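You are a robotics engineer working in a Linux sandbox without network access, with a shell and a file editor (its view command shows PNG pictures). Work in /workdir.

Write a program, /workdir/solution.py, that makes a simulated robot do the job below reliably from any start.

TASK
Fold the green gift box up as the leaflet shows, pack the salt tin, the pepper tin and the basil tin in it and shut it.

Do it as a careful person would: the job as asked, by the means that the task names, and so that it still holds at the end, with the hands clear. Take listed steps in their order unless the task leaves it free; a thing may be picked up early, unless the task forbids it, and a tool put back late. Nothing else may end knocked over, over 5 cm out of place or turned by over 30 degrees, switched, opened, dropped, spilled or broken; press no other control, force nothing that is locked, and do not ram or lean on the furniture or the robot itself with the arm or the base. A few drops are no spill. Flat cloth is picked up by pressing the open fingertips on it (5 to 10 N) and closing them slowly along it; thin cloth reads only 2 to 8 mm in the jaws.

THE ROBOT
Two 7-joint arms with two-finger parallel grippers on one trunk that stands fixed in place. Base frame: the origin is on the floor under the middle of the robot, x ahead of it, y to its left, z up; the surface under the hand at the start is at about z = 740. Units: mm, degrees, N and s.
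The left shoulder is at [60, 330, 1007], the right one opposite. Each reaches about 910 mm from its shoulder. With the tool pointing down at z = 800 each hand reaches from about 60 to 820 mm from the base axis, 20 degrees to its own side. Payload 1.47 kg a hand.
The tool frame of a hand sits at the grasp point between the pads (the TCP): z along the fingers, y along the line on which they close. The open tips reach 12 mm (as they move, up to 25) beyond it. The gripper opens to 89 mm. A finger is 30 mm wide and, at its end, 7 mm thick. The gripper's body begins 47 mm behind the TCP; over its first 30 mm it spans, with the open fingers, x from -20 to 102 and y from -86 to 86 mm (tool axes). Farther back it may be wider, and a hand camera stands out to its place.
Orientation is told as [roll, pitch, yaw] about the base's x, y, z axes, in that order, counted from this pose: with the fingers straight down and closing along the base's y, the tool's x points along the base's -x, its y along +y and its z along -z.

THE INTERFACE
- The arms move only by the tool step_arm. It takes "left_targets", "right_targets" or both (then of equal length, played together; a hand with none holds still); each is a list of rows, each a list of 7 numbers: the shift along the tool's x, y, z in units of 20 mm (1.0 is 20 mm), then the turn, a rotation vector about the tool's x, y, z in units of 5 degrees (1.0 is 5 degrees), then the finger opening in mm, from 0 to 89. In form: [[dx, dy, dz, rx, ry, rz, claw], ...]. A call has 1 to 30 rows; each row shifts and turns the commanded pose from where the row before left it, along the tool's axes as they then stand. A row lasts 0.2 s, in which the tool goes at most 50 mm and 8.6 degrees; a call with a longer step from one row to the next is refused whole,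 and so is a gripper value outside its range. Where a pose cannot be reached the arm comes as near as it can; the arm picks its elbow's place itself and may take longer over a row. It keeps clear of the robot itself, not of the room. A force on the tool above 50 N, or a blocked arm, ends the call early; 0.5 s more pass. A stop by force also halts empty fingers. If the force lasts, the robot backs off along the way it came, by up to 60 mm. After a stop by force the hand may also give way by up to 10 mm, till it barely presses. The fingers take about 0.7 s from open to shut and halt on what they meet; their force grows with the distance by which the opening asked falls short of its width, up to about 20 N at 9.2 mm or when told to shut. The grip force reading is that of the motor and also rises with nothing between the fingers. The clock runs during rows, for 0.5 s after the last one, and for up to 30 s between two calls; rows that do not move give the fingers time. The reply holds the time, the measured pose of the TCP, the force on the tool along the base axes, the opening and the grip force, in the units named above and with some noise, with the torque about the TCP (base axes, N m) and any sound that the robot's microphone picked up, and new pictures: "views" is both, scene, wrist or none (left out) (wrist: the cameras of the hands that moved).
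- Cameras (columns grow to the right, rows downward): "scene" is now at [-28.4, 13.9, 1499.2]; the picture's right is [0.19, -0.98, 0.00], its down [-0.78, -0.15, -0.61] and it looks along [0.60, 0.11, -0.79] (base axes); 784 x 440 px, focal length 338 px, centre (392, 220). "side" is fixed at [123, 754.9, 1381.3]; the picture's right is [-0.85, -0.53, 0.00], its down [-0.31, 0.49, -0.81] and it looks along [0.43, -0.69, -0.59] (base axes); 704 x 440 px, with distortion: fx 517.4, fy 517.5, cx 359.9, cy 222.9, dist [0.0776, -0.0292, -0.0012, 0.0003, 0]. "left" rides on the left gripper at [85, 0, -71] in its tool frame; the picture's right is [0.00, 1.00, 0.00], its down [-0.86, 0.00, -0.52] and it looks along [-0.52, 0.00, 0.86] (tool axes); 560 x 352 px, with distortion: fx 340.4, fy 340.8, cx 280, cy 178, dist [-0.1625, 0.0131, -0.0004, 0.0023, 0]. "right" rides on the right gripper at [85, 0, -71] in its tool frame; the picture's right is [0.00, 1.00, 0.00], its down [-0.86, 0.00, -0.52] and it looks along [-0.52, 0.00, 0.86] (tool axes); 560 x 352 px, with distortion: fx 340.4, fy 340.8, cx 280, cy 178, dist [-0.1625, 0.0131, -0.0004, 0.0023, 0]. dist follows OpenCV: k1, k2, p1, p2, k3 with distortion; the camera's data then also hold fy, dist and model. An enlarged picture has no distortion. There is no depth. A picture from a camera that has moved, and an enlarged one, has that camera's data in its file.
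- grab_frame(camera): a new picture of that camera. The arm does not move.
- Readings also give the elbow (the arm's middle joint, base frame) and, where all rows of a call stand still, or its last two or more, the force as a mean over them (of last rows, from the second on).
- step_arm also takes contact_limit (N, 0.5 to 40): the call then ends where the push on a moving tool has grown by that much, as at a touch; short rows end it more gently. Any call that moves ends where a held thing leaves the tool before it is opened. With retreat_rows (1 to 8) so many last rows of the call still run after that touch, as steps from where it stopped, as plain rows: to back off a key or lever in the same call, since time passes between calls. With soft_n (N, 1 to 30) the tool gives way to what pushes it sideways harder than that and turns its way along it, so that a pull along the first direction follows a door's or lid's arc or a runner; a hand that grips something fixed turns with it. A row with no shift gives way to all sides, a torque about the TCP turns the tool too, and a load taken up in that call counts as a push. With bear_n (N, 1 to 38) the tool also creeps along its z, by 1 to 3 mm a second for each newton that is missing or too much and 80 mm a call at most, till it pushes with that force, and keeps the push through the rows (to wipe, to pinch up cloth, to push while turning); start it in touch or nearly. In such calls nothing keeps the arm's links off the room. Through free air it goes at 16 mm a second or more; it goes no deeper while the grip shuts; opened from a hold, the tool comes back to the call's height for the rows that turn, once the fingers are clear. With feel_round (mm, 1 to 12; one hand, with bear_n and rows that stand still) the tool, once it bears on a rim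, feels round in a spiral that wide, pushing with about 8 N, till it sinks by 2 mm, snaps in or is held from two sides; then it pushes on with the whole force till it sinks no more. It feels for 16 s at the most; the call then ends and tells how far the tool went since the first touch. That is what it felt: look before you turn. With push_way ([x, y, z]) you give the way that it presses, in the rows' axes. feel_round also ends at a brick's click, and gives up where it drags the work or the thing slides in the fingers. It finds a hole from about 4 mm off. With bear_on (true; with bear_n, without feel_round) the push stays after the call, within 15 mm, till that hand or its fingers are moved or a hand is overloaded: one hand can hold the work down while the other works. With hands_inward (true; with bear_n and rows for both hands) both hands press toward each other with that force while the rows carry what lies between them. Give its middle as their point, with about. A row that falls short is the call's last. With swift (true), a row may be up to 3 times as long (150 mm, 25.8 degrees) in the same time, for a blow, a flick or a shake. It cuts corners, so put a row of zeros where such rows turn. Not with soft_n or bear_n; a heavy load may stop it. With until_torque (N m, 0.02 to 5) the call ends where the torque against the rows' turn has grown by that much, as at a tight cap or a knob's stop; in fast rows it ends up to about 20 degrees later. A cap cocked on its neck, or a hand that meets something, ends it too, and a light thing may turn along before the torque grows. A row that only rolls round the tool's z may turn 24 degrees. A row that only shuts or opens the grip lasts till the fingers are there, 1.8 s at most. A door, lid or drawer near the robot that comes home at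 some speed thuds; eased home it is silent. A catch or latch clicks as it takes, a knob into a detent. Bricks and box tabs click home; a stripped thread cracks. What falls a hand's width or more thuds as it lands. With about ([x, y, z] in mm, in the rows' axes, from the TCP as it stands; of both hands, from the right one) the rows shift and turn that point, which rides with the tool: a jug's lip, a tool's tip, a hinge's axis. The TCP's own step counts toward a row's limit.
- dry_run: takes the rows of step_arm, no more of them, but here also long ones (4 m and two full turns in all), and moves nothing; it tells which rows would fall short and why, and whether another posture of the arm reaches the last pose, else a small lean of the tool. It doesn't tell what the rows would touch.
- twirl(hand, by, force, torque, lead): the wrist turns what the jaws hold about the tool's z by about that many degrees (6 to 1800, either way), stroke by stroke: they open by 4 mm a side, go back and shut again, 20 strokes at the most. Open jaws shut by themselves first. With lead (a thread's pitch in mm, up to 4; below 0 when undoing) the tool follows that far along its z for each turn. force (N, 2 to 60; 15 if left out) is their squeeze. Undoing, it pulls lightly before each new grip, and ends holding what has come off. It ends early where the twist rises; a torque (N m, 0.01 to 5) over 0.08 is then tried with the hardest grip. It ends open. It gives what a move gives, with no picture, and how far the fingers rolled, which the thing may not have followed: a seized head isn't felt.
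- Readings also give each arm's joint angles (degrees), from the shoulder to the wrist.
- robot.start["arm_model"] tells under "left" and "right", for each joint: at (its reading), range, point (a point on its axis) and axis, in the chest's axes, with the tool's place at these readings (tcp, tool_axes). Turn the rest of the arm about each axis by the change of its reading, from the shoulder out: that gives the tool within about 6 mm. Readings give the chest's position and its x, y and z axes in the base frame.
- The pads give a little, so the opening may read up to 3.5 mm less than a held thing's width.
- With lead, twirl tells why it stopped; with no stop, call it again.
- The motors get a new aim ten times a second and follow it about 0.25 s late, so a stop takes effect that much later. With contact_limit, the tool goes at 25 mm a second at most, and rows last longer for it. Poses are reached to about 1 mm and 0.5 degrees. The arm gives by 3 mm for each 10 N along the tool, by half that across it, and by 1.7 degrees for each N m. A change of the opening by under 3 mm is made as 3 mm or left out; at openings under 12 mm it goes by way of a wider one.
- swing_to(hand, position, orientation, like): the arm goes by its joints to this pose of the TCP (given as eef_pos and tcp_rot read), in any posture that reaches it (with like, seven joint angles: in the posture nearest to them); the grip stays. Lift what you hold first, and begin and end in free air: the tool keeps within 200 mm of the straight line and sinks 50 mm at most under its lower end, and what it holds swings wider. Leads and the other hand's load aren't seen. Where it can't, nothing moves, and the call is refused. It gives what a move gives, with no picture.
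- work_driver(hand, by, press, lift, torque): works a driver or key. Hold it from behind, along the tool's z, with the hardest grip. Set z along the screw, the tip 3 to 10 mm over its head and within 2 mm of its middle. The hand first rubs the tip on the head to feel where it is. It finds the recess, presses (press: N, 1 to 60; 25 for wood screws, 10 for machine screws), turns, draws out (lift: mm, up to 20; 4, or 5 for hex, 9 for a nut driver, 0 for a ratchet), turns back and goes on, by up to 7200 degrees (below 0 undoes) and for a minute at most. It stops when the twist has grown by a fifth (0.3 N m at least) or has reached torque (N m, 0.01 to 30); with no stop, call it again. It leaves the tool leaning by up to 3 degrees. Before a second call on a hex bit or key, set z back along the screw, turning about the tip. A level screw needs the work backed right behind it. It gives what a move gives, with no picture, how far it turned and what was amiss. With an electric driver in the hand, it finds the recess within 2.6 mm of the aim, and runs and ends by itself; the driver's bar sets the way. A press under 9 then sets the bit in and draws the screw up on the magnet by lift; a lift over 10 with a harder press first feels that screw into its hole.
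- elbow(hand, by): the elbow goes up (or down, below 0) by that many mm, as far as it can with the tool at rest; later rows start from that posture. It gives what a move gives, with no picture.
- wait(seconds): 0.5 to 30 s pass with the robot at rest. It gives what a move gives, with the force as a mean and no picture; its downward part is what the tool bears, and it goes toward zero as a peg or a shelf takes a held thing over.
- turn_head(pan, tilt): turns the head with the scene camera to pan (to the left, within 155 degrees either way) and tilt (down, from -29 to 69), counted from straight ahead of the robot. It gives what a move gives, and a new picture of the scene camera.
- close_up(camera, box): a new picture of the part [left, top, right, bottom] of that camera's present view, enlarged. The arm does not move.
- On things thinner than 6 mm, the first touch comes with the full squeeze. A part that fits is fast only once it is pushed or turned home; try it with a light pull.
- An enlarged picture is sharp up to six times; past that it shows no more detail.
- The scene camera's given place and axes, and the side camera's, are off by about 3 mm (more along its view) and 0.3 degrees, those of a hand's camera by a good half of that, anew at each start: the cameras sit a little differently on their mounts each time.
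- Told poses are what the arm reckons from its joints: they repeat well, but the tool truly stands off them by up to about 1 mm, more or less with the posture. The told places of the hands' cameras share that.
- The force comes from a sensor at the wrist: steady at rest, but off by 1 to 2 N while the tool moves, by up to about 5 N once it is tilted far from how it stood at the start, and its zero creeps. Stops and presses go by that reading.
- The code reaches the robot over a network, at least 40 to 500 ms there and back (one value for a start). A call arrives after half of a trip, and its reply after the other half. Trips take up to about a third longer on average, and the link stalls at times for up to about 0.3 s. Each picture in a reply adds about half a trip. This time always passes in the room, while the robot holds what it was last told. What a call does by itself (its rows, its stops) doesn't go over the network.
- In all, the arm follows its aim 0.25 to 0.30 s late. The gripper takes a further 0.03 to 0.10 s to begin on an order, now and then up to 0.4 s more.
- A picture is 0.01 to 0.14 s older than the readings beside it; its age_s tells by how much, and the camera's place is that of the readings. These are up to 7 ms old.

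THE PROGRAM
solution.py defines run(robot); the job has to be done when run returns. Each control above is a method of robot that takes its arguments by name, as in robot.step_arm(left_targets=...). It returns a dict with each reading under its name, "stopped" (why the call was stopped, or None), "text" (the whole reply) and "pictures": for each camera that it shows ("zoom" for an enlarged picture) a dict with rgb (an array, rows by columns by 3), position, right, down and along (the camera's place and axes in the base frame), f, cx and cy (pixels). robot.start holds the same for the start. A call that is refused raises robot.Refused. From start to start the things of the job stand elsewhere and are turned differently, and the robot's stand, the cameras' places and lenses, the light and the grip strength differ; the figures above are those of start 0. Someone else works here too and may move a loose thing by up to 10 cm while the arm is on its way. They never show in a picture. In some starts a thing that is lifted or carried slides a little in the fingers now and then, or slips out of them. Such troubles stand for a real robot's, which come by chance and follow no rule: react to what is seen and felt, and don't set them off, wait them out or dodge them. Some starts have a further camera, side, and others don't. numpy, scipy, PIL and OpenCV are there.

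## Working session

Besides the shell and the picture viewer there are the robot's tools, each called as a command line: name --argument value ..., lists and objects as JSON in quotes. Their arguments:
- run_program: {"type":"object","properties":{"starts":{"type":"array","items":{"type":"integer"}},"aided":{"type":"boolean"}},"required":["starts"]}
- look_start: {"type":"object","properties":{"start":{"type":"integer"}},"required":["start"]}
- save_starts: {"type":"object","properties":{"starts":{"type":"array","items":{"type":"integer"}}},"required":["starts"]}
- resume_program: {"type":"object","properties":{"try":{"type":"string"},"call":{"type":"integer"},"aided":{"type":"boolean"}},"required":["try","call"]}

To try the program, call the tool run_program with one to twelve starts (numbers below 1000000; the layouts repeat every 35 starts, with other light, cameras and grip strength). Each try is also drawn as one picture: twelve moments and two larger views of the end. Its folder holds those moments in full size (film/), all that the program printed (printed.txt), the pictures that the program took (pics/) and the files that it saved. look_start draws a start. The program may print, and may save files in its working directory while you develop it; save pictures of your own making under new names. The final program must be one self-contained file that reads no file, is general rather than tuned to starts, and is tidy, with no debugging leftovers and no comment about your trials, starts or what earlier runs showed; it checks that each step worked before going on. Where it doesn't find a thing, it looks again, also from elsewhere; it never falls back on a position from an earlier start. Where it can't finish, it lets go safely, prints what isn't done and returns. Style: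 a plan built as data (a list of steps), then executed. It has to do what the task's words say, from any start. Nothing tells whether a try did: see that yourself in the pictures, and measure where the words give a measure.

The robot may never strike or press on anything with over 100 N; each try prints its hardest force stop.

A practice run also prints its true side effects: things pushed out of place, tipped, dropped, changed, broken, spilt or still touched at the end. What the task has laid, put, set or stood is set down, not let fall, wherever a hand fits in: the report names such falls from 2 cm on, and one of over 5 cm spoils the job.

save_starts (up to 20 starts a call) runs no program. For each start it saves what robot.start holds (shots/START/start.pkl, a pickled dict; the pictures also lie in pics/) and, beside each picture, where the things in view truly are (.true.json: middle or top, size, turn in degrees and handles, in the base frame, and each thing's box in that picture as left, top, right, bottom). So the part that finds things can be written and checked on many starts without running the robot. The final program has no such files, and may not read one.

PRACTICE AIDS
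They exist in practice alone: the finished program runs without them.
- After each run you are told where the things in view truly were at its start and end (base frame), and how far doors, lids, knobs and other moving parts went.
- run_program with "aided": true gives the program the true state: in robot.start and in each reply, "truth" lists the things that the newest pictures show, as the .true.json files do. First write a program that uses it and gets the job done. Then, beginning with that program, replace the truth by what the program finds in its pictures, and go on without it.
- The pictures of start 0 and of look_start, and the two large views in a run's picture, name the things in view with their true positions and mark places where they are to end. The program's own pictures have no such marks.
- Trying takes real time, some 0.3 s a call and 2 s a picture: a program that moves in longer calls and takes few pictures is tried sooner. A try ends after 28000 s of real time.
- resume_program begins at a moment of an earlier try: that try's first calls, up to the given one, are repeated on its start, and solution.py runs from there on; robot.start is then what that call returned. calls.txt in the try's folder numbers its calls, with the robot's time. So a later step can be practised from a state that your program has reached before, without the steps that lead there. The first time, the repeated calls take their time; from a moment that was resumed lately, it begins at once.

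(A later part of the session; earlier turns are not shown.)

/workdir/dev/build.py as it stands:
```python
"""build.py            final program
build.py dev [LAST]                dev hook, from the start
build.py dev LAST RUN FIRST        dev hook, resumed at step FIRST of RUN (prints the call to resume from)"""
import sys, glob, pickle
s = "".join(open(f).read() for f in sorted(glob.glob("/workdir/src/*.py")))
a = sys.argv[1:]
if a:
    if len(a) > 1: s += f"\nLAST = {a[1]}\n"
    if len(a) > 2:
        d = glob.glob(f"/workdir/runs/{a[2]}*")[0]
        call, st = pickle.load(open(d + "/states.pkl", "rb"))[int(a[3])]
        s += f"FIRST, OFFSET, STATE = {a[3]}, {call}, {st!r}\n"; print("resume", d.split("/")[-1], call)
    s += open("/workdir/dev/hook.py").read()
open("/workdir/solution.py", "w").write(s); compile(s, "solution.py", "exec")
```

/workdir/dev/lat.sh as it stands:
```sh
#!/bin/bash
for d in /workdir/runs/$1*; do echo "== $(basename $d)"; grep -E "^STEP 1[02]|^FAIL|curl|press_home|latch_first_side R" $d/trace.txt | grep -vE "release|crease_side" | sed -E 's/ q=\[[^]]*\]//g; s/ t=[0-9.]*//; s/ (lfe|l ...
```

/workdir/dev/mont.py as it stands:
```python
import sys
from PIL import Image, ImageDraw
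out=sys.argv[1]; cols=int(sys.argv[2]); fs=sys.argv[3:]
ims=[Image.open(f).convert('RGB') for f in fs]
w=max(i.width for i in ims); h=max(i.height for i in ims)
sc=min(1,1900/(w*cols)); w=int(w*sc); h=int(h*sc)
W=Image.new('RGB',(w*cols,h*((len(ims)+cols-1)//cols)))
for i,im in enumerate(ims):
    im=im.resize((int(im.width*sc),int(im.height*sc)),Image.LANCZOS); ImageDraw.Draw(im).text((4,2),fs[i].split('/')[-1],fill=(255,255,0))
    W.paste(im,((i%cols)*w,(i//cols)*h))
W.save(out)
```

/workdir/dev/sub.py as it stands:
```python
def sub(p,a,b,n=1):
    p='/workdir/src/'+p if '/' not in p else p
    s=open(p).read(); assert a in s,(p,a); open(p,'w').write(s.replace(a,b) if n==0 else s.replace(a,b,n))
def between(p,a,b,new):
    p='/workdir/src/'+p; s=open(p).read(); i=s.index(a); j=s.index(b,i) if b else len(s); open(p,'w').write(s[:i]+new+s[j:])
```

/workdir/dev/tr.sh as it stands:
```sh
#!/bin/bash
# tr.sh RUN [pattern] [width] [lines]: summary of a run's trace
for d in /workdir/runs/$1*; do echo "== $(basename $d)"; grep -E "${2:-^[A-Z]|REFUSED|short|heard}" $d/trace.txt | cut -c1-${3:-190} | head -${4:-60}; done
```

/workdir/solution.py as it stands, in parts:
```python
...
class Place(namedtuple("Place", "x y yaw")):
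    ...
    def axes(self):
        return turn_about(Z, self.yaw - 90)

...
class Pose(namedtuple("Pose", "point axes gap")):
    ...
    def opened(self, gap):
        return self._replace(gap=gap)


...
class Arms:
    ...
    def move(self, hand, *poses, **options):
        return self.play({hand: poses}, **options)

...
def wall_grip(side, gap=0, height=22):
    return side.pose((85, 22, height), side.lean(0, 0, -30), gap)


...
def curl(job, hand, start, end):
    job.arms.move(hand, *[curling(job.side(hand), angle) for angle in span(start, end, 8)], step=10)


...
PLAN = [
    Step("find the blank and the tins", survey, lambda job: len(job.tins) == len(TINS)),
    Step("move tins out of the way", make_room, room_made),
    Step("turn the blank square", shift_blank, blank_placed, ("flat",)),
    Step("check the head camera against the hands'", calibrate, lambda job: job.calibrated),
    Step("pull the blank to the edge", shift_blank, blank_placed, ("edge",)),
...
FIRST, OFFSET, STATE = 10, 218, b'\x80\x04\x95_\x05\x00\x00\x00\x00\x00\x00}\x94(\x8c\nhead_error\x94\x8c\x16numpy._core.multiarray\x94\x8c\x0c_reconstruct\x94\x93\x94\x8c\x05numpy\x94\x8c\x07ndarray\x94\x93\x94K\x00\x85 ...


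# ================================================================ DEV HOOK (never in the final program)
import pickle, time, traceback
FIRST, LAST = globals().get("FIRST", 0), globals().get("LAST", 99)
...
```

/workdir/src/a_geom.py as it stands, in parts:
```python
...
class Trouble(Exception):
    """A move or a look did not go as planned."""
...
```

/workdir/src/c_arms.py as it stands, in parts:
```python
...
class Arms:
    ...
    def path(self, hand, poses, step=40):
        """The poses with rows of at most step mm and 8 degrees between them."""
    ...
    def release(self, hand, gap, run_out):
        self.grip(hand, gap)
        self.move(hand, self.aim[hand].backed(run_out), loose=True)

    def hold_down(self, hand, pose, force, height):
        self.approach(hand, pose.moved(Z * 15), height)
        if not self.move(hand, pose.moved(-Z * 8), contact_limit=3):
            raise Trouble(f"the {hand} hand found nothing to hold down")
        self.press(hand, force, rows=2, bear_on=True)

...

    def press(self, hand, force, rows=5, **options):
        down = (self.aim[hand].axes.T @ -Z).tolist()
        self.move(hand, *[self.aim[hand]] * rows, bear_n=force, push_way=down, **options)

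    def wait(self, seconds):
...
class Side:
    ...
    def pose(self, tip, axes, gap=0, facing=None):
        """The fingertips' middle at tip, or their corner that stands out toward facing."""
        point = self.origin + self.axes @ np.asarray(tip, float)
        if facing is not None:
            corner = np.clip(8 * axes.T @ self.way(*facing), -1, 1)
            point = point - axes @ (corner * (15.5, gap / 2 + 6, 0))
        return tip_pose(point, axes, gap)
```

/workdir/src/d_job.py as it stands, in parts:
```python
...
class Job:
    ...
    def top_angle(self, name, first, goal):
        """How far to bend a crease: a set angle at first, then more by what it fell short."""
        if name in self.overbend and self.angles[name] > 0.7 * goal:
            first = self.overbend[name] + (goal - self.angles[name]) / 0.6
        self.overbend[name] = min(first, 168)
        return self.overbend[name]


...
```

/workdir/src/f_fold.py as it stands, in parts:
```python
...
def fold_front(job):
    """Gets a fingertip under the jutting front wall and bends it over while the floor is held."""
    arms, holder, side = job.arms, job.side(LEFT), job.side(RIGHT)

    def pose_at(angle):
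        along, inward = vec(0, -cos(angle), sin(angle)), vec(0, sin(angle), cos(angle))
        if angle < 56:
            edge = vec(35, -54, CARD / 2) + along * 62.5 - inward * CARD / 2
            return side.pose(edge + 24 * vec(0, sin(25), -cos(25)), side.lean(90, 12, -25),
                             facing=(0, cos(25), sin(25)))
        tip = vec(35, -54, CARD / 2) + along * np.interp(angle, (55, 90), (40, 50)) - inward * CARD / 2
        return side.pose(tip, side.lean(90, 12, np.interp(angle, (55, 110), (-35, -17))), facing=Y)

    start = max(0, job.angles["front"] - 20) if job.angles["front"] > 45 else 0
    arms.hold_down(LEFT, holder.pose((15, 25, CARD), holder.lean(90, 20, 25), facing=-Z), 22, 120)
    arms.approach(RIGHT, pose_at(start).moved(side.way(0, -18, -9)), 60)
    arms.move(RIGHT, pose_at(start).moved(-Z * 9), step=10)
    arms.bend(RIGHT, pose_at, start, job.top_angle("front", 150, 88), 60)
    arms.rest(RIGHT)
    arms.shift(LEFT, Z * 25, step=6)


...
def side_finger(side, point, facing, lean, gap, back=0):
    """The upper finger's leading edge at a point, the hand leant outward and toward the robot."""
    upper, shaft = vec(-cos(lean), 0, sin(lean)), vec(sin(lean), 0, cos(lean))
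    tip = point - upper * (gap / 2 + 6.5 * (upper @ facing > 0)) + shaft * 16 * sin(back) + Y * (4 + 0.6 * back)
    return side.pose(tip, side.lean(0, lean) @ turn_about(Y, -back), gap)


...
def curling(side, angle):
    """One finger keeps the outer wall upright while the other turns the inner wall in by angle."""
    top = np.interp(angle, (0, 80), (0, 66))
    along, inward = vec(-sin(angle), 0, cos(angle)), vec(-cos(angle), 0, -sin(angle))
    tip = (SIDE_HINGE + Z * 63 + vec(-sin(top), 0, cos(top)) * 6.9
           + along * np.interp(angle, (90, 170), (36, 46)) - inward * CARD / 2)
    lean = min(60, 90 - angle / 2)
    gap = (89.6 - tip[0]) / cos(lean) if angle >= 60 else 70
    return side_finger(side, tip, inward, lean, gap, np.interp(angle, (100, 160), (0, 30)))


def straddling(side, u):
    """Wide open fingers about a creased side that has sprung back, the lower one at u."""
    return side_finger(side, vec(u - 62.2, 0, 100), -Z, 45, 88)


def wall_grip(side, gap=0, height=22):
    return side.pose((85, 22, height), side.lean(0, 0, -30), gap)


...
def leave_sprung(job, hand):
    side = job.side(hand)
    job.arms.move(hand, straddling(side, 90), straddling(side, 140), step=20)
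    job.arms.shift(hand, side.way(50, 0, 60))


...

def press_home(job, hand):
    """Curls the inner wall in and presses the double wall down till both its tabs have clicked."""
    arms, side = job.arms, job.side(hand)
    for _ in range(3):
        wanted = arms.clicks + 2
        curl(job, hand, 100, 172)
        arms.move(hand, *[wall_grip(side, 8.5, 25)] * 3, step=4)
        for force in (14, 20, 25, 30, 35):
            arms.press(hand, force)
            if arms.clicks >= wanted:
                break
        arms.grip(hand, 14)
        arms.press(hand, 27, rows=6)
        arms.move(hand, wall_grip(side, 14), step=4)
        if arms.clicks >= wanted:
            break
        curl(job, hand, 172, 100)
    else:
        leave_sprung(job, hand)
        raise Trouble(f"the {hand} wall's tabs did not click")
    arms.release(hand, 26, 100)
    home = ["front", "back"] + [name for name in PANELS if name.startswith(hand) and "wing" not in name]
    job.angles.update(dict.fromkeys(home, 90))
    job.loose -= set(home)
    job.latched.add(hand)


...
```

resume_program --try "071_start10" --call 235 --aided true

```text
start 10: the program ran to its end; ended at 521 s after 9 calls; force stops 0; side effects: gift box right dust is still touched; gift box left side is still touched; gift box left roll is still touched; gift box left inner is still touched; picture: runs/072_start10/film.png
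truly, at the start (base frame, mm): green gift box middle [628.0, 2.0, 741.0], turned 54.0 degrees; salt tin middle [501.0, 272.0, 749.0], turned -4.0 degrees; green gift box inside top [625.0, 4.0, 743.0], turned 54.0 degrees; pepper tin middle [535.0, -314.0, 749.0], turned 77.0 degrees; basil tin middle [739.0, -298.0, 749.0], turned 158.0 degrees; green gift box tuck flap middle [427.0, 149.0, 741.0], turned to -0.0 degrees (shut 90.0, open 0.0); green gift box lid middle [491.0, 102.0, 741.0], turned to -0.0 degrees (shut 90.0, open 0.0); green gift box right lid wing middle [551.0, 183.0, 741.0], turned to 0.0 degrees (shut 90.0, open 0.0); green gift box left lid wing middle [432.0, 21.0, 741.0], turned to 0.0 degrees (shut 90.0, open 0.0); green gift box back wall middle [559.0, 52.0, 741.0], turned to -0.0 degrees (shut 90.0, open 0.0); green gift box right back ear middle [625.0, 139.0, 741.0], turned to 0.0 degrees (shut 90.0, open 0.0); green gift box left back ear middle [496.0, -36.0, 741.0], turned to 0.0 degrees (shut 90.0, open 0.0); green gift box left inner wall middle [516.0, -151.0, 741.0], turned to 0.0 degrees (shut 90.0, open 0.0); green gift box right outer wall middle [699.0, 98.0, 741.0], turned to -0.0 degrees (shut 90.0, open 0.0); green gift box left wall top middle [536.0, -123.0, 741.0], turned to 0.0 degrees (shut 90.0, open 0.0); green gift box left outer wall middle [557.0, -95.0, 741.0], turned to -0.0 degrees (shut 90.0, open 0.0)
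truly, at the end (base frame, mm): green gift box middle [493.0, -28.0, 742.0], turned -94.0 degrees; salt tin middle [501.0, 272.0, 749.0], turned -4.0 degrees; green gift box inside top [497.0, -29.0, 743.0], turned -94.0 degrees; pepper tin middle [535.0, -314.0, 749.0], turned 77.0 degrees; basil tin middle [739.0, -298.0, 749.0], turned 158.0 degrees; green gift box left inner wall middle [499.0, 53.0, 776.0], turned to 113.7 degrees (shut 90.0, open 0.0); green gift box left outer wall middle [499.0, 60.0, 773.0], turned to 90.3 degrees (shut 90.0, open 0.0); green gift box right lid wing middle [538.0, -131.0, 858.0], turned to -3.6 degrees (shut 90.0, open 0.0); green gift box left wall top middle [499.0, 56.0, 806.0], turned to 66.2 degrees (shut 90.0, open 0.0); green gift box left back ear middle [529.0, 55.0, 771.0], turned to 89.8 degrees (shut 90.0, open 0.0); green gift box left front ear middle [466.0, 59.0, 774.0], turned to 89.8 degrees (shut 90.0, open 0.0); green gift box right inner wall middle [486.0, -132.0, 815.0], turned to 63.1 degrees (shut 90.0, open 0.0); green gift box left lid wing middle [550.0, 69.0, 857.0], turned to -1.5 degrees (shut 90.0, open 0.0); green gift box right wall top middle [485.0, -157.0, 794.0], turned to 32.4 degrees (shut 90.0, open 0.0); green gift box back wall middle [547.0, -32.0, 773.0], turned to 91.4 degrees (shut 90.0, open 0.0); green gift box front wall middle [436.0, -24.0, 773.0], turned to 83.5 degrees (shut 90.0, open 0.0)
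truly, parts that move: green gift box tuck flap turns from 90 (shut) to 0 (open) degrees: -0 at the start, -1.2 to -0 on the way, -1.1 at the end; green gift box lid turns from 90 (shut) to 0 (open) degrees: -0 at the start, -3.5 to 0.5 on the way, -2.8 at the end; green gift box right lid wing turns from 90 (shut) to 0 (open) degrees: 0 at the start, -4 to 1.9 on the way, -3.6 at the end; green gift box left lid wing turns from 90 (shut) to 0 (open) degrees: 0 at the start, -6.9 to 0.4 on the way, -1.5 at the end; green gift box back wall turns from 90 (shut) to 0 (open) degrees: -0 at the start, -0 to 91.4 on the way, 91.4 at the end; green gift box right back ear turns from 90 (shut) to 0 (open) degrees: 0 at the start, 0 to 88.8 on the way, 88.8 at the end; green gift box left back ear turns from 90 (shut) to 0 (open) degrees: 0 at the start, 0 to 100.6 on the way, 89.8 at the end; green gift box left inner wall turns from 90 (shut) to 0 (open) degrees: 0 at the start, 0 to 119.8 on the way, 113.7 at the end
```

```bash
cd /workdir; sed -E 's/ q=\[[^]]*\]//g; s/ t=[0-9.]*//' runs/072*/trace.txt | cut -c1-200; ls runs/072*/pics
```

```text
  [1] grab_frame
STEP 10 fold the left side up and latch it (call 219) table=[385.5, 339.8, -450.2]
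  [220] xact/curl L p=[497, 57, 790] F=[2, 0, 2] g=15.9  | fr=83 ba=91 lfe=90 lbe=90 lo=89.7 lt=56.1 li=114.2 rt=32.4 ri=63.1 rw=-4 @494,-27,-4
  [221] xact L p=[497, 56, 789] F=[-1, 2, 8] g=10.7  | fr=83 ba=91 lfe=90 lbe=90 lo=90.4 lt=60.0 li=119.6 rt=32.4 ri=63.1 rw=-3 @494,-29,-3
  [222] xact/press L p=[498, 57, 782] F=[0, 3, 11] g=11.5  | fr=84 ba=91 lfe=90 lbe=90 lo=90.4 lt=59.4 li=119.8 lw=-2 rt=32.4 ri=63.1 rw=-4 @493,-28,-4
  [223] xact/press L p=[498, 57, 781] F=[-2, 5, 19] g=11.1  | fr=84 ba=91 lfe=90 lbe=90 lo=90.4 lt=64.6 li=115.1 rt=32.4 ri=63.1 rw=-4 @493,-28,-4
  [224] xact/press L p=[498, 57, 780] F=[-2, 6, 25] g=11.1  | fr=84 ba=91 lfe=90 lbe=90 lo=90.3 lt=65.9 li=113.9 rt=32.4 ri=63.1 rw=-4 @493,-28,-4
  [225] grab_frame
  [226] close_up
  [227] grab_frame
280_scene.json
280_scene.png
286_side.json
286_side.png
287_zoom.json
287_zoom.png
288_left.json
288_left.png
```

```bash
cd /workdir; python3 dev/mont.py /tmp/m.png 2 runs/072_start10/pics/287_zoom.png runs/072_start10/pics/288_left.png runs/072_start10/pics/286_side.png runs/072_start10/pics/280_scene.png
```

```text
(no output)
```

View /tmp/m.png

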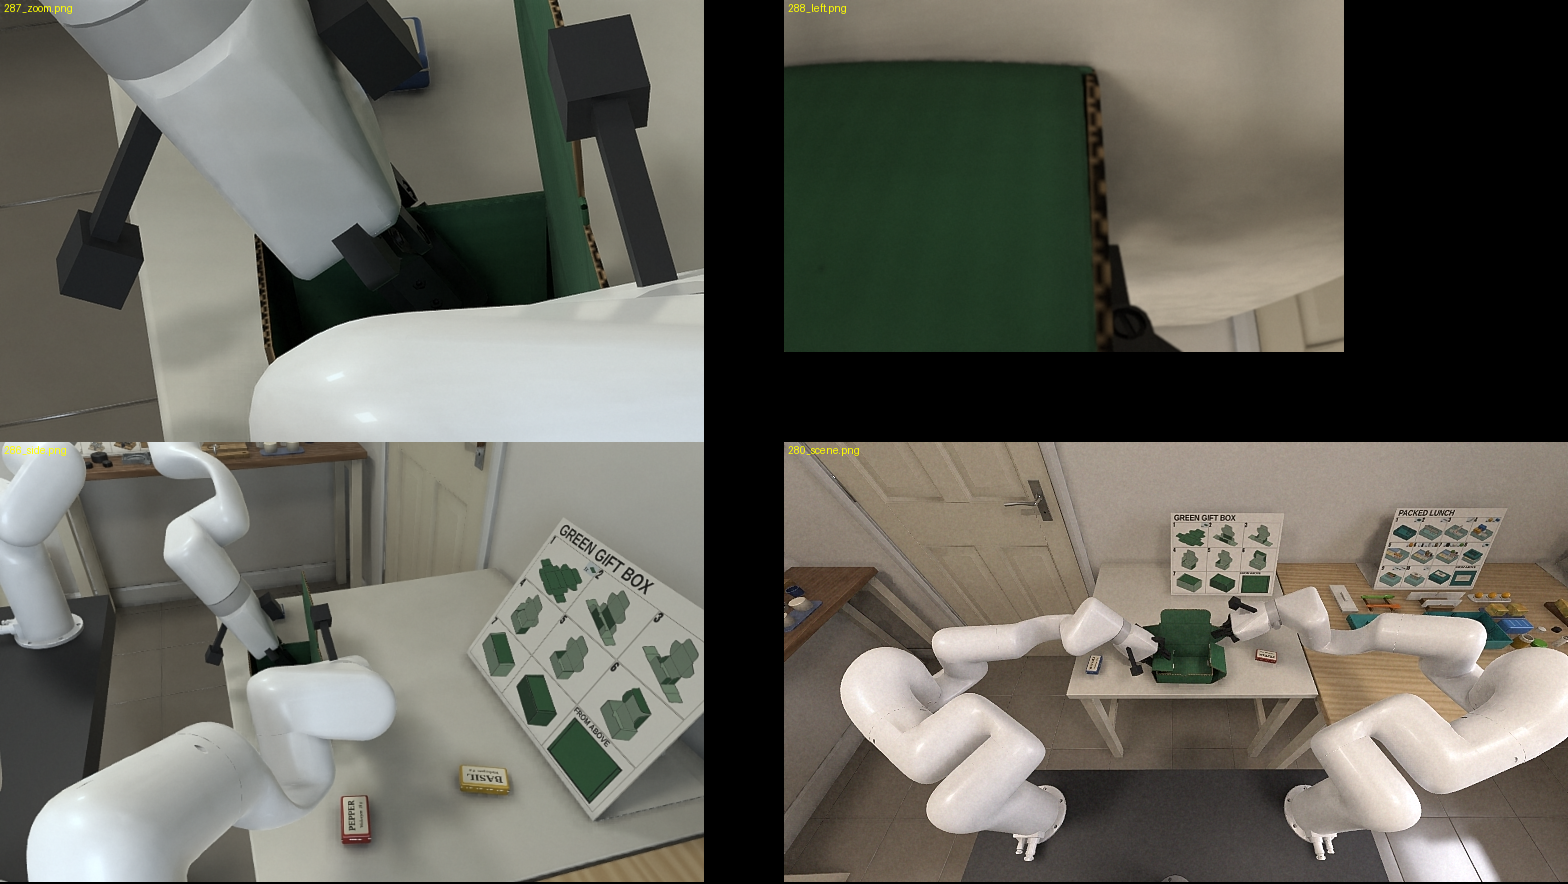

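```bash
cd /workdir; cat > dev/x1.py <<'E'

def bear(arms, hand, gap, force, rows=4):
    down = (arms.aim[hand].axes.T @ -Z).tolist()
    arms.move(hand, *[arms.aim[hand].opened(gap)] * rows, bear_n=force, push_way=down)
def xact(job, hand):
    arms, side = job.arms, job.side(hand)
    wanted = arms.clicks + 2
    curl(job, hand, 100, 172)
    arms.move(hand, *[wall_grip(side, 14, 25)] * 2, step=4)
    for gap, force in ((14, 14), (14, 14), (14, 4), (4, 4), (4, 20), (4, 30), (14, 30), (14, 30)):
        bear(arms, hand, gap, force)
    raise SystemExit
PLAN[FIRST] = PLAN[FIRST]._replace(action=xact)
E
python3 dev/build.py dev 10 069_start10 10; cat dev/x1.py >> solution.py; cat > dev/x.sh <<'E'
#!/bin/bash
d=$(ls -d /workdir/runs/* | tail -1); basename $d; sed -E 's/ q=\[[^]]*\]//g; s/ t=[0-9.]*//; s/ (lfe|lbe|rfe|rbe|lw|rt|ri|ro)=[-0-9.]*//g; s/stopped in row.*tool;/HELD/' $d/trace.txt | tail -n +3 | cut -c1-170 | head -${1:-40}
E
chmod +x dev/x.sh
```

```text
resume 069_start10 218
```

resume_program --try "071_start10" --call 235 --aided true

```text
start 10: the program ran to its end; ended at 528 s after 12 calls; force stops 0; side effects: gift box right dust is still touched; gift box left side is still touched; gift box left roll is still touched; picture: runs/073_start10/film.png
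truly, at the start (base frame, mm): green gift box middle [628.0, 2.0, 741.0], turned 54.0 degrees; salt tin middle [501.0, 272.0, 749.0], turned -4.0 degrees; green gift box inside top [625.0, 4.0, 743.0], turned 54.0 degrees; pepper tin middle [535.0, -314.0, 749.0], turned 77.0 degrees; basil tin middle [739.0, -298.0, 749.0], turned 158.0 degrees; green gift box tuck flap middle [427.0, 149.0, 741.0], turned to -0.0 degrees (shut 90.0, open 0.0); green gift box lid middle [491.0, 102.0, 741.0], turned to -0.0 degrees (shut 90.0, open 0.0); green gift box right lid wing middle [551.0, 183.0, 741.0], turned to 0.0 degrees (shut 90.0, open 0.0); green gift box left lid wing middle [432.0, 21.0, 741.0], turned to 0.0 degrees (shut 90.0, open 0.0); green gift box back wall middle [559.0, 52.0, 741.0], turned to -0.0 degrees (shut 90.0, open 0.0); green gift box right back ear middle [625.0, 139.0, 741.0], turned to 0.0 degrees (shut 90.0, open 0.0); green gift box left back ear middle [496.0, -36.0, 741.0], turned to 0.0 degrees (shut 90.0, open 0.0); green gift box left inner wall middle [516.0, -151.0, 741.0], turned to 0.0 degrees (shut 90.0, open 0.0); green gift box right outer wall middle [699.0, 98.0, 741.0], turned to -0.0 degrees (shut 90.0, open 0.0); green gift box left wall top middle [536.0, -123.0, 741.0], turned to 0.0 degrees (shut 90.0, open 0.0); green gift box left outer wall middle [557.0, -95.0, 741.0], turned to -0.0 degrees (shut 90.0, open 0.0)
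truly, at the end (base frame, mm): green gift box middle [495.0, -29.0, 742.0], turned -94.0 degrees; salt tin middle [501.0, 272.0, 749.0], turned -4.0 degrees; green gift box inside top [499.0, -29.0, 743.0], turned -94.0 degrees; pepper tin middle [535.0, -314.0, 749.0], turned 77.0 degrees; basil tin middle [739.0, -298.0, 749.0], turned 158.0 degrees; green gift box left inner wall middle [500.0, 52.0, 774.0], turned to 91.5 degrees (shut 90.0, open 0.0); green gift box left outer wall middle [501.0, 59.0, 773.0], turned to 90.4 degrees (shut 90.0, open 0.0); green gift box right lid wing middle [539.0, -132.0, 857.0], turned to -3.5 degrees (shut 90.0, open 0.0); green gift box left wall top middle [500.0, 55.0, 805.0], turned to 88.9 degrees (shut 90.0, open 0.0); green gift box left front ear middle [467.0, 58.0, 774.0], turned to 90.1 degrees (shut 90.0, open 0.0); green gift box left back ear middle [530.0, 54.0, 771.0], turned to 90.0 degrees (shut 90.0, open 0.0); green gift box right inner wall middle [487.0, -133.0, 814.0], turned to 63.1 degrees (shut 90.0, open 0.0); green gift box right wall top middle [485.0, -158.0, 794.0], turned to 32.4 degrees (shut 90.0, open 0.0); green gift box left lid wing middle [552.0, 68.0, 857.0], turned to -1.5 degrees (shut 90.0, open 0.0); green gift box front wall middle [437.0, -25.0, 773.0], turned to 83.9 degrees (shut 90.0, open 0.0); green gift box back wall middle [548.0, -33.0, 773.0], turned to 91.2 degrees (shut 90.0, open 0.0)
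truly, parts that move: green gift box tuck flap turns from 90 (shut) to 0 (open) degrees: -0 at the start, -0 to -0 on the way, -0 at the end; green gift box lid turns from 90 (shut) to 0 (open) degrees: -0 at the start, -0 to -0 on the way, -0 at the end; green gift box right lid wing turns from 90 (shut) to 0 (open) degrees: 0 at the start, -4 to 0 on the way, -3.5 at the end; green gift box left lid wing turns from 90 (shut) to 0 (open) degrees: 0 at the start, -6.9 to 0 on the way, -1.5 at the end; green gift box back wall turns from 90 (shut) to 0 (open) degrees: -0 at the start, -0 to 91.2 on the way, 91.2 at the end; green gift box right back ear turns from 90 (shut) to 0 (open) degrees: 0 at the start, 0 to 88.8 on the way, 88.8 at the end; green gift box left back ear turns from 90 (shut) to 0 (open) degrees: 0 at the start, 0 to 90 on the way, 90 at the end; green gift box left inner wall turns from 90 (shut) to 0 (open) degrees: 0 at the start, 0 to 120.2 on the way, 91.5 at the end
```

```bash
cd /workdir; dev/x.sh
```

```text
073_start10
  [220] xact/curl L p=[497, 57, 790] F=[2, 0, 2] g=15.9  | fr=83 ba=91 lo=89.7 lt=56.1 li=114.2 rw=-4 @494,-27,-4
  [221] xact L p=[497, 57, 788] F=[1, 0, 4] g=13.3  | fr=83 ba=91 lo=90.4 lt=56.3 li=120.2 rw=-4 @494,-27,-4
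  [222] xact/bear L p=[497, 57, 784] F=[1, 0, 0] g=12.9 HELD  | fr=83 ba=91 lo=90.4 lt=56.9 li=119.8 rw=-4 @493,-27,-4
  [223] xact/bear L p=[498, 57, 781] F=[-2, 2, 12] g=13.3  | fr=83 ba=91 lo=90.4 lt=65.2 li=112.5 rw=-4 @494,-28,-4
  [224] xact/bear L p=[498, 56, 781] F=[-2, 2, 13] g=13.7  | fr=83 ba=91 lo=90.4 lt=68.7 li=108.8 rw=-4 @494,-28,-4
  [225] xact/bear L p=[498, 57, 781] F=[0, 1, 5] g=13.3  | fr=83 ba=91 lo=90.0 lt=68.7 li=109.7 rw=-4 @494,-28,-4
  [226] xact/bear L p=[498, 57, 781] F=[0, 0, 4] g=11.5  | fr=83 ba=91 lo=90.3 lt=68.1 li=111.8 rw=-4 @494,-28,-4
  [227] xact/bear L p=[498, 57, 781] F=[-3, 7, 21] g=11.5  | fr=83 ba=91 lo=90.4 lt=68.1 li=111.9 rw=-4 @494,-28,-4
  [228] xact/bear L p=[499, 56, 780] F=[-5, 8, 28] g=11.5  | fr=83 ba=91 lo=90.4 lt=72.2 li=107.9 rw=-4 @494,-29,-4
  [229] xact/bear L p=[498, 55, 778] F=[-4, 7, 30] g=13.7  heard: click, click | fr=84 ba=91 lo=90.4 lt=87.5 li=92.9 rw=-4 @494,-29,-4
  [230] xact/bear L p=[498, 55, 778] F=[-3, 7, 29] g=13.7  | fr=84 ba=91 lo=90.4 lt=88.8 li=91.5 rw=-4 @495,-29,-4
```

```bash
cd /workdir; python3 - <<'E'
import sys; sys.path.insert(0,'dev')
from sub import *
sub('c_arms.py','''    def press(self, hand, force, rows=5, **options):
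        down = (self.aim[hand].axes.T @ -Z).tolist()
        self.move(hand, *[self.aim[hand]] * rows, bear_n=force, push_way=down, **options)
''','''    def press(self, hand, force, gap=0, rows=2, **options):
        down = (self.aim[hand].axes.T @ -Z).tolist()
        self.move(hand, *[self.aim[hand].opened(gap)] * rows, bear_n=force, push_way=down, **options)
''')
sub('c_arms.py','self.press(hand, force, rows=2, bear_on=True)','self.press(hand, force, bear_on=True)')
between('f_fold.py','def press_home','    arms.release(hand, 26, 100)\n    home','''def press_home(job, hand):
    """Curls the inner wall in and presses the double wall down till both its tabs have clicked.

    The palm sets the tabs on the floor, a squeeze slides them to their slots, and as the fingers
    loosen again the whole push goes into them.
    """
    arms, side = job.arms, job.side(hand)
    for push in (30, 34, 37):
        wanted = arms.clicks + 2
        curl(job, hand, 100, 172)
        arms.move(hand, *[wall_grip(side, 14, 25)] * 2, step=4)
        for force, gap, rows in ((15, 14, 8), (4, 14, 3), (4, 4, 4), (push, 4, 5), (push, 14, 7)):
            arms.press(hand, force, gap, rows)
        arms.move(hand, wall_grip(side, 14), step=4)
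        if arms.clicks >= wanted:
            break
        curl(job, hand, 172, 100)
    else:
        leave_sprung(job, hand)
        raise Trouble(f"the {hand} wall's tabs did not click")
''')
sub('f_fold.py','Y * (4 + 0.6 * back)','Y * (4 + 0.7 * back)')
sub('f_fold.py','np.interp(angle, (100, 160), (0, 30)))','np.interp(angle, (10, 80), (0, 30)))')
sub('f_fold.py','-Z, 45, 88)','-Z, 45, 88, 30)')
sub('f_fold.py','side.pose((85, 22, height)','side.pose((85, 25, height)')
sub('f_fold.py','job.top_angle("front", 150, 88)','job.top_angle("front", 155, 88)')
E
grep -E "fold_front" runs/069_start14/trace.txt | cut -c1-220 | sed -E 's/ q=\[[^]]*\]//g' | head; cat dev/walk.py | head -30; sed -n 1,12p dev/k2.py
```

```text
  [66] t=103.6 fold_front/hold_down L p=[506, 55, 770] F=[0, 1, 1] g=0.0 stopped in row 1 (left hand): the force on the tool changed  |  @476,47,-3
  [68] t=107.5 fold_front/approach R p=[333, 8, 798] F=[0, 0, 0] g=0.0  |  @476,47,-3
  [69] t=108.7 fold_front/approach R p=[334, 8, 726] F=[0, 0, 0] g=0.0  |  @476,47,-3
  [70] t=109.7 fold_front R p=[350, 7, 726] F=[-4, 0, 1] g=0.0  |  @477,47,-3
  [71] t=114.6 fold_front/bend R p=[448, 13, 795] F=[-7, -2, 11] g=0.0  | fr=141 lfe=-10 rfe=-10 @479,46,-2
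  [73] t=125.8 fold_front/bend R p=[379, 18, 794] F=[0, 0, 1] g=0.0  | fr=85 lfe=-8 rfe=-8 @479,46,-2
  [75] t=130.5 fold_front/rest R p=[439, -341, 1020] F=[0, 0, 0] g=0.0  | fr=85 lfe=-8 rfe=-8 @479,46,-2
  [76] t=134.2 fold_front/rest R p=[439, -340, 1020] F=[0, 0, 0] g=0.0  | fr=85 lfe=-8 rfe=-8 @479,46,-2
  [77] t=135.8 fold_front L p=[505, 55, 782] F=[0, 1, 0] g=0.0  | fr=85 lfe=-8 rfe=-8 @476,46,-2
exec(open('/workdir/dev/k2.py').read())
src=open('/workdir/dev/reach.py').read(); exec(src[:src.index('def thin')])
class Real:
    aim={h:Pose(vec(440,-SIGN[h]*340,1020),from_rpy(0,0,-SIGN[h]*50),0) for h in HANDS}
Q0=np.array([-105,45,123,125,-37,85,-99.])
import sys
def walk(table,steps=range(5,20),verbose=False):
    table=Table(*table); print('TABLE',tuple(table))
    job=Job.__new__(Job); job.__dict__.update(table=table,angles=dict.fromkeys(PANELS,0.),loose=set(),overbend={},latched=set(),tins={},packed=[],calibrated=True)
    job.look=lambda *a:None; job.find_tins=lambda *a:None
    A=job.angles; after={5:{"front":88},6:{"back":80,"lid":7},11:{"lid":-16}}
    for n,step in enumerate(PLAN):
        if n<5: continue
        job.arms=Rec(Real); job.place=table.edge if n in(5,6) else table.flat if n==7 else table.work
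        if step.action is pack_tin:
            job.tins[step.arguments[0]]=Place(500,300 if n==16 else -300,0)
            globals()["pick_tin"]=lambda job,hand,tin,pitch=0: job.arms.approach(hand,tin_grip(hand,job.tins[tin],pitch).moved(Z*35),200)
        step.action(job,*step.arguments); job.arms.rest(*HANDS); A.update(after.get(n,{}))
        if step.action is pack_tin: job.packed.append(step.arguments[0])
        if n not in steps: continue
        for h,P in job.arms.segs:
            a=Arms.__new__(Arms); a.aim=dict(Real.aim); q=Q0.copy(); R=[]
            for p in a.path(h,P):
                q,e=K[h].ik(p.point,p.axes,q,it=25); J=K[h].fk(q)[2]; R.append([*q,J[3][2],J[4][2],e])
                if verbose: print(np.round(R[-1]).astype(int).tolist(),np.round(p.point).astype(int).tolist())
            R=np.array(R); print(n,step.name[:22].ljust(22),h[0],'qmin',np.round(R[:,:7].min(0)).astype(int).tolist(),'qmax',np.round(R[:,:7].max(0)).astype(int).tolist(),'elbow',int(R[:,7].min()),'wrist',int(R[:,8].min()),'err',int(R[:,9].max()))
import glob, pickle, numpy as np
from scipy.spatial.transform import Rotation as Rot
exec("".join(open(f).read() for f in sorted(glob.glob("/workdir/src/*.py"))))
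exec(open('/workdir/dev/kin.py').read())
S=pickle.load(open('/workdir/shots/2/start.pkl','rb'))
K={h:Kin(S['arm_model'][h],S['chest position']) for h in('left','right')}
def follow(h,q,poses,show=True):
    for p in poses:
        q,e=K[h].ik(p.point,p.axes,q); P=K[h].fk(q)[2]
        if show: print(np.round(q).astype(int).tolist(),'elbow',np.round(P[3]).astype(int).tolist(),'wrist',np.round(P[4]).astype(int).tolist(),round(e,1))
    return q
def swivel(h,q,pose,dirn,n=60,step=3):
```

```bash
cd /workdir; python3 dev/build.py dev
```

```text
(no output)
```

run_program --starts '[0]' --aided true

```text
start 0: the program ran to its end; ended at 992 s after 465 calls; force stops 0; side effects: none; picture: runs/074_start0/film.png
truly, at the start (base frame, mm): green gift box middle [633.0, 2.0, 741.0], turned 40.0 degrees; salt tin middle [478.0, 387.0, 749.0], turned -159.0 degrees; green gift box inside top [631.0, 5.0, 743.0], turned 40.0 degrees; pepper tin middle [525.0, -264.0, 749.0], turned 123.0 degrees; basil tin middle [675.0, -268.0, 749.0], turned -125.0 degrees; green gift box left inner wall middle [489.0, -121.0, 741.0], turned to 0.0 degrees (shut 90.0, open 0.0); green gift box tuck flap middle [471.0, 192.0, 741.0], turned to -0.0 degrees (shut 90.0, open 0.0); green gift box left wall top middle [515.0, -99.0, 741.0], turned to 0.0 degrees (shut 90.0, open 0.0); green gift box lid middle [523.0, 131.0, 741.0], turned to -0.0 degrees (shut 90.0, open 0.0); green gift box left lid wing middle [447.0, 66.0, 741.0], turned to 0.0 degrees (shut 90.0, open 0.0); green gift box left outer wall middle [542.0, -76.0, 741.0], turned to -0.0 degrees (shut 90.0, open 0.0); green gift box left front ear middle [605.0, -133.0, 741.0], turned to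 -0.0 degrees (shut 90.0, open 0.0); green gift box right lid wing middle [599.0, 196.0, 741.0], turned to 0.0 degrees (shut 90.0, open 0.0); green gift box back wall middle [578.0, 67.0, 741.0], turned to -0.0 degrees (shut 90.0, open 0.0); green gift box left back ear middle [496.0, -5.0, 741.0], turned to 0.0 degrees (shut 90.0, open 0.0); green gift box right back ear middle [661.0, 136.0, 741.0], turned to 0.0 degrees (shut 90.0, open 0.0)
truly, at the end (base frame, mm): green gift box middle [490.0, 20.0, 741.0], turned -91.0 degrees; salt tin middle [495.0, 75.0, 752.0], turned 178.0 degrees; green gift box inside top [494.0, 20.0, 743.0], turned -91.0 degrees; pepper tin middle [492.0, -32.0, 752.0], turned -177.0 degrees; basil tin middle [492.0, 22.0, 752.0], turned 0.0 degrees; green gift box left wall top middle [491.0, 105.0, 804.0], turned to 92.9 degrees (shut 90.0, open 0.0); green gift box left front ear middle [460.0, 105.0, 772.0], turned to 89.5 degrees (shut 90.0, open 0.0); green gift box left outer wall middle [491.0, 108.0, 773.0], turned to 89.6 degrees (shut 90.0, open 0.0); green gift box left lid wing middle [492.0, 97.0, 779.0], turned to 89.0 degrees (shut 90.0, open 0.0); green gift box left inner wall middle [491.0, 101.0, 773.0], turned to 86.4 degrees (shut 90.0, open 0.0); green gift box left back ear middle [520.0, 105.0, 771.0], turned to 89.5 degrees (shut 90.0, open 0.0); green gift box right wall top middle [488.0, -65.0, 805.0], turned to 89.9 degrees (shut 90.0, open 0.0); green gift box right outer wall middle [488.0, -69.0, 773.0], turned to 89.6 degrees (shut 90.0, open 0.0); green gift box right front ear middle [458.0, -65.0, 772.0], turned to 89.5 degrees (shut 90.0, open 0.0); green gift box right lid wing middle [490.0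, -57.0, 779.0], turned to 89.9 degrees (shut 90.0, open 0.0); green gift box right inner wall middle [488.0, -62.0, 774.0], turned to 89.5 degrees (shut 90.0, open 0.0)
truly, parts that move: green gift box left inner wall turns from 90 (shut) to 0 (open) degrees: 0 at the start, 0 to 110.4 on the way, 86.4 at the end; green gift box tuck flap turns from 90 (shut) to 0 (open) degrees: -0 at the start, -3.9 to 114.6 on the way, 88.2 at the end; green gift box left wall top turns from 90 (shut) to 0 (open) degrees: 0 at the start, 0 to 94 on the way, 92.9 at the end; green gift box lid turns from 90 (shut) to 0 (open) degrees: -0 at the start, -37 to 91.4 on the way, 91.4 at the end; green gift box left lid wing turns from 90 (shut) to 0 (open) degrees: 0 at the start, 0 to 149.7 on the way, 89 at the end; green gift box left outer wall turns from 90 (shut) to 0 (open) degrees: -0 at the start, -0 to 90.5 on the way, 89.6 at the end; green gift box left front ear turns from 90 (shut) to 0 (open) degrees: -0 at the start, -23.2 to 146.8 on the way, 89.5 at the end; green gift box right lid wing turns from 90 (shut) to 0 (open) degrees: 0 at the start, -7.1 to 151.6 on the way, 89.9 at the end
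ok 465
```

```bash
cd /workdir; dev/tr.sh 074 "^[A-Z]|REFUSED|heard" 150 75; dev/lat.sh 074 30
```

```text
== 074_start0
STEP 0 find the blank and the tins (call 0) table=None
LOOK [8] [634.4, -0.8, 130.6] err=[1.4, -2.8, 0.6]  0.4s
TIN salt [477.5, 382.5, 22.0] err=[-0.5, -4.5, 1.0]
TIN pepper [526.0, -266.0, 123.0] err=[1.0, -2.0, 0.0]
TIN basil [675.0, -271.0, 55.0] err=[0.0, -3.0, 0.0]
STEP 1 move tins out of the way (call 12) table=[390.0, 440.0, -352.0]
LOOK [13] [634.6, -0.8, 130.6] err=[1.6, -2.8, 0.6]  0.2s
TIN salt [477.5, 382.5, 22.0] err=[-0.5, -4.5, 1.0]
TIN pepper [526.0, -266.0, 123.0] err=[1.0, -2.0, 0.0]
TIN basil [675.0, -271.0, 55.0] err=[0.0, -3.0, 0.0]
STEP 2 turn the blank square (call 17) table=[390.0, 440.0, -352.0]
LOOK [31] [567.5, -38.5, 86.8] err=[1.5, -2.5, -0.2]  0.2s
LOOK [44] [493.6, 19.2, 1.0] err=[0.6, -2.8, 0.1]  0.3s
STEP 3 check the head camera against the hands' (call 44) table=[390.0, 440.0, -352.0]
LOOK [65] [493.6, 19.0, 1.0] err=[0.6, -3.0, 0.1]  0.2s
STEP 4 pull the blank to the edge (call 65) table=[388.6, 441.9, -350.1]
LOOK [77] [471.5, 22.9, 1.6] err=[-1.5, -1.1, -0.4]  0.2s
STEP 5 fold the front wall up (call 77) table=[388.6, 441.9, -350.1]
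LOOK [95] [474.3, 21.3, 3.1] err=[-0.7, -1.7, 0.1] fr=85/86? 0.4s
STEP 6 fold the back wall up (call 95) table=[388.6, 441.9, -350.1]
LOOK [127] [487.2, 19.3, -1.6] err=[0.1, -0.7, 0.4] fr=84/85? ba=80/78? LID=1/1? 0.9s
STEP 7 fold the left ears in (call 127) table=[388.6, 441.9, -350.1]
LOOK [157] [490.9, 22.9, 0.0] err=[0.9, -1.1, 0.0] fr=84/86? ba=74/71? LID=-1/1? lfe=87/87 lbe=89/89 0.8s
STEP 8 fold the right ears in (call 157) table=[388.6, 441.9, -350.1]
LOOK [187] [489.8, 22.9, 0.0] err=[-0.2, -1.1, 0.0] fr=85/86? ba=76/71? LID=-5/1? lfe=87/87 lbe=89/89 rfe=87/85 rbe=91/90? 0.8s
STEP 9 fold the right side up (call 187) table=[388.6, 441.9, -350.1]
LOOK [214] [490.2, 22.3, 0.0] err=[0.2, -0.7, 0.0] fr=85/86? ba=76/71? LID=-5/0? lfe=86/86 lbe=89/89 rfe=85/85? rbe=87/88? ro=50/50 rt=53/33 ri=43/63 
STEP 10 fold the left side up and latch it (call 214) table=[388.6, 441.9, -350.1]
  [237] t=549.9 press_home/press L p=[504, 108, 779] F=[-4, 8, 30] g=9.7 q=[-48, 74, 83, 136, -114, 74, -85]  heard: click, click | fr=88 ba=91 lfe=90
LOOK [250] [489.9, 21.7, 0.0] err=[-1.1, -1.3, 0.0] LID=3/1? rfe=88/85? rbe=85/88? ro=50/50 rt=53/32 ri=44/62 0.8s
STEP 11 open the lid wide (call 250) table=[388.6, 441.9, -350.1]
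LOOK [274] [490.0, 19.6, 0.4] err=[-2.0, -1.4, 0.4] LID=-15/-15? rfe=87/85? rbe=82/88? ro=50/49 rt=51/32 ri=44/62 0.9s
STEP 12 latch the right side (call 274) table=[388.6, 441.9, -350.1]
  [289] t=650.7 press_home/press R p=[504, -66, 777] F=[-4, -10, 29] g=9.7 q=[-36, 59, 76, 130, -106, 63, -79]  heard: click, click | lfe=90 lbe=90 lo
LOOK [302] [491.5, 18.4, 0.4] err=[-0.5, -0.6, 0.4] LID=-14/-15? 0.3s
STEP 13 fold the lid's right wing (call 302) table=[388.6, 441.9, -350.1]
LOOK [321] [490.0, 18.4, 0.6] err=[-0.1, -0.6, 0.6] LID=-13/-15? rw=91/90 0.5s
STEP 14 fold the lid's left wing (call 321) table=[388.6, 441.9, -350.1]
LOOK [340] [488.8, 17.8, 0.1] err=[-1.2, -1.2, 0.1] LID=-12/-14? lw=89/89 rw=92/90 0.5s
STEP 15 fold the tuck flap (call 340) table=[388.6, 441.9, -350.1]
LOOK [361] [490.2, 18.4, 1.0] err=[-0.8, -0.6, -0.0] LID=-12/-15? tu=60/62 lw=89/89 rw=91/90 0.6s
STEP 16 pack the salt tin (call 361) table=[388.6, 441.9, -350.1]
TIN salt [477.1, 384.4, 22.0] err=[-0.9, -2.6, 1.0]
TIN pepper [524.6, -264.6, 124.0] err=[-0.4, -0.6, 1.0]
TIN basil [673.6, -269.1, 54.0] err=[-1.4, -1.1, -1.0]
TIN salt [477.1, 386.4, 22.0] err=[-0.9, -0.6, 1.0]
LOOK [389] [490.6, 20.9, 0.7] err=[-0.4, -1.1, -0.3] LID=-12/-15? tu=60/62 lw=89/89 rw=91/90 0.4s
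STEP 17 pack the pepper tin (call 390) table=[388.6, 441.9, -350.1]
TIN pepper [524.6, -264.6, 124.0] err=[-0.4, -0.6, 1.0]
TIN basil [673.6, -269.1, 54.0] err=[-1.4, -1.1, -1.0]
TIN pepper [524.1, -266.6, 122.0] err=[-0.9, -2.6, -1.0]
LOOK [417] [490.6, 20.9, 0.4] err=[-0.4, -1.1, -0.6] LID=-12/-15? tu=60/62 lw=89/89 rw=91/90 0.4s
STEP 18 pack the basil tin (call 418) table=[388.6, 441.9, -350.1]
TIN basil [673.6, -269.1, 54.0] err=[-1.4, -1.1, -1.0]
TIN basil [674.6, -269.1, 54.0] err=[-0.4, -1.1, -1.0]
LOOK [441] [490.8, 20.9, 0.6] err=[-0.1, -1.1, -0.4] LID=-12/-15? tu=59/62 lw=89/89 rw=91/90 0.4s
STEP 19 shut the lid (call 442) table=[388.6, 441.9, -350.1]
LOOK [465] [488.4, 19.1, -0.9] err=[-1.6, -0.9, 0.1] LID=90/91? tu=90/88? lw=89/89 rw=93/90 0.8s
TINS [[-55.1, 4.0, 12.0], [52.0, 2.9, 12.0], [-2.0, 2.0, 12.0]] {'fr': 89, 'ba': 91, 'LID': 91, 'tu': 88, 'lfe': 90, 'lbe': 90, 'lo': 90, 'lt': 93, 'l
END 465
== 074_start0
STEP 10 fold the left side up and latch it (call 214) table=[388.6, 441.9, -350.1]
  [220] latch_first_side R p=[582, -88, 865] F=[0, 1, 0] g=2.9  | fr=86 ba=71 @487,23,-1
  [228] curl L p=[502, 105, 795] F=[0, -2, 5] g=23.0  | fr=86 ba=77 lo=89.8 lt=58.2 li=101.5 @493,22,0
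  [229] curl L p=[504, 108, 804] F=[-1, 1, -1] g=58.7  | ba=75 LID=-3 lo=84.8 lt=42.2 li=63.4 @490,23,-1
  [230] latch_first_side R p=[540, -87, 871] F=[1, 0, 3] g=2.9  | ba=90 lo=85.2 lt=41.7 li=62.7 @491,22,0
  [231] curl L p=[502, 107, 791] F=[0, -1, 0] g=15.5  | ba=91 lo=89.5 lt=66.2 li=105.3 @492,22,0
  [232] press_home L p=[502, 107, 787] F=[0, -2, -1] g=14.0 HELD  | ba=91 lo=89.8 lt=64.9 li=109.7 @492,23,0
  [233] press_home L p=[502, 107, 787] F=[0, -2, -1] g=14.0  | ba=91 lo=89.8 lt=64.8 li=109.7 @492,23,0
  [234] press L p=[503, 107, 780] F=[-2, 1, 14] g=14.0  | fr=86 ba=91 lo=89.6 lt=70.4 li=104.6 @492,23,-1
  [235] press L p=[503, 107, 781] F=[0, -2, 4] g=14.0  | fr=86 ba=91 lo=89.6 lt=70.4 li=104.6 @492,23,-1
  [236] press L p=[503, 108, 781] F=[0, 1, 4] g=10.1  | ba=91 lo=89.9 lt=69.3 li=110.4 @492,23,-1
  [237] press L p=[504, 108, 779] F=[-4, 8, 30] g=9.7  heard: click, click | fr=88 ba=91 lo=90.0 lt=81.6 li=98.7 @492,23,-1
  [238] press L p=[503, 106, 777] F=[-4, 5, 29] g=14.0  | fr=88 ba=91 lo=90.4 lt=91.9 li=88.5 @492,23,-1
  [239] press_home L p=[501, 109, 779] F=[3, -3, 5] g=13.7  | ba=91 lo=89.5 lt=90.8 li=88.5 @490,25,0
STEP 12 latch the right side (call 274) table=[388.6, 441.9, -350.1]
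  [283] curl R p=[503, -66, 792] F=[0, -2, 2] g=15.5  | ro=90.4 rt=57.7 ri=112.5 @492,20,1
  [284] press_home R p=[503, -66, 788] F=[1, -1, 2] g=13.0 HELD | ro=90.1 rt=57.8 ri=117.2 @493,19,1
  [285] press_home R p=[503, -66, 788] F=[0, -2, 2] g=13.0  | ro=90.1 rt=57.5 ri=117.2 @492,19,1
  [286] press R p=[503, -65, 779] F=[-1, -6, 16] g=13.7  | ro=90.3 rt=69.4 ri=105.7 @492,20,1
  [287] press R p=[503, -66, 779] F=[2, -2, 4] g=13.3  | ro=89.7 rt=69.8 ri=106.0 @493,20,1
  [288] press R p=[503, -67, 779] F=[1, -3, 3] g=9.7  | ro=90.0 rt=69.5 ri=110.6 @492,20,1
  [289] press R p=[504, -66, 777] F=[-4, -10, 29] g=9.7  heard: click, click | ro=89.9 rt=82.3 ri=98.0 @492,20,1
  [290] press R p=[504, -63, 776] F=[-3, -8, 30] g=14.8  | ro=90.4 rt=90.9 ri=89.3 @493,21,1
  [291] press_home R p=[500, -68, 779] F=[3, 2, 3] g=14.0  | ro=89.5 rt=90.0 ri=89.3 @490,17,0
```

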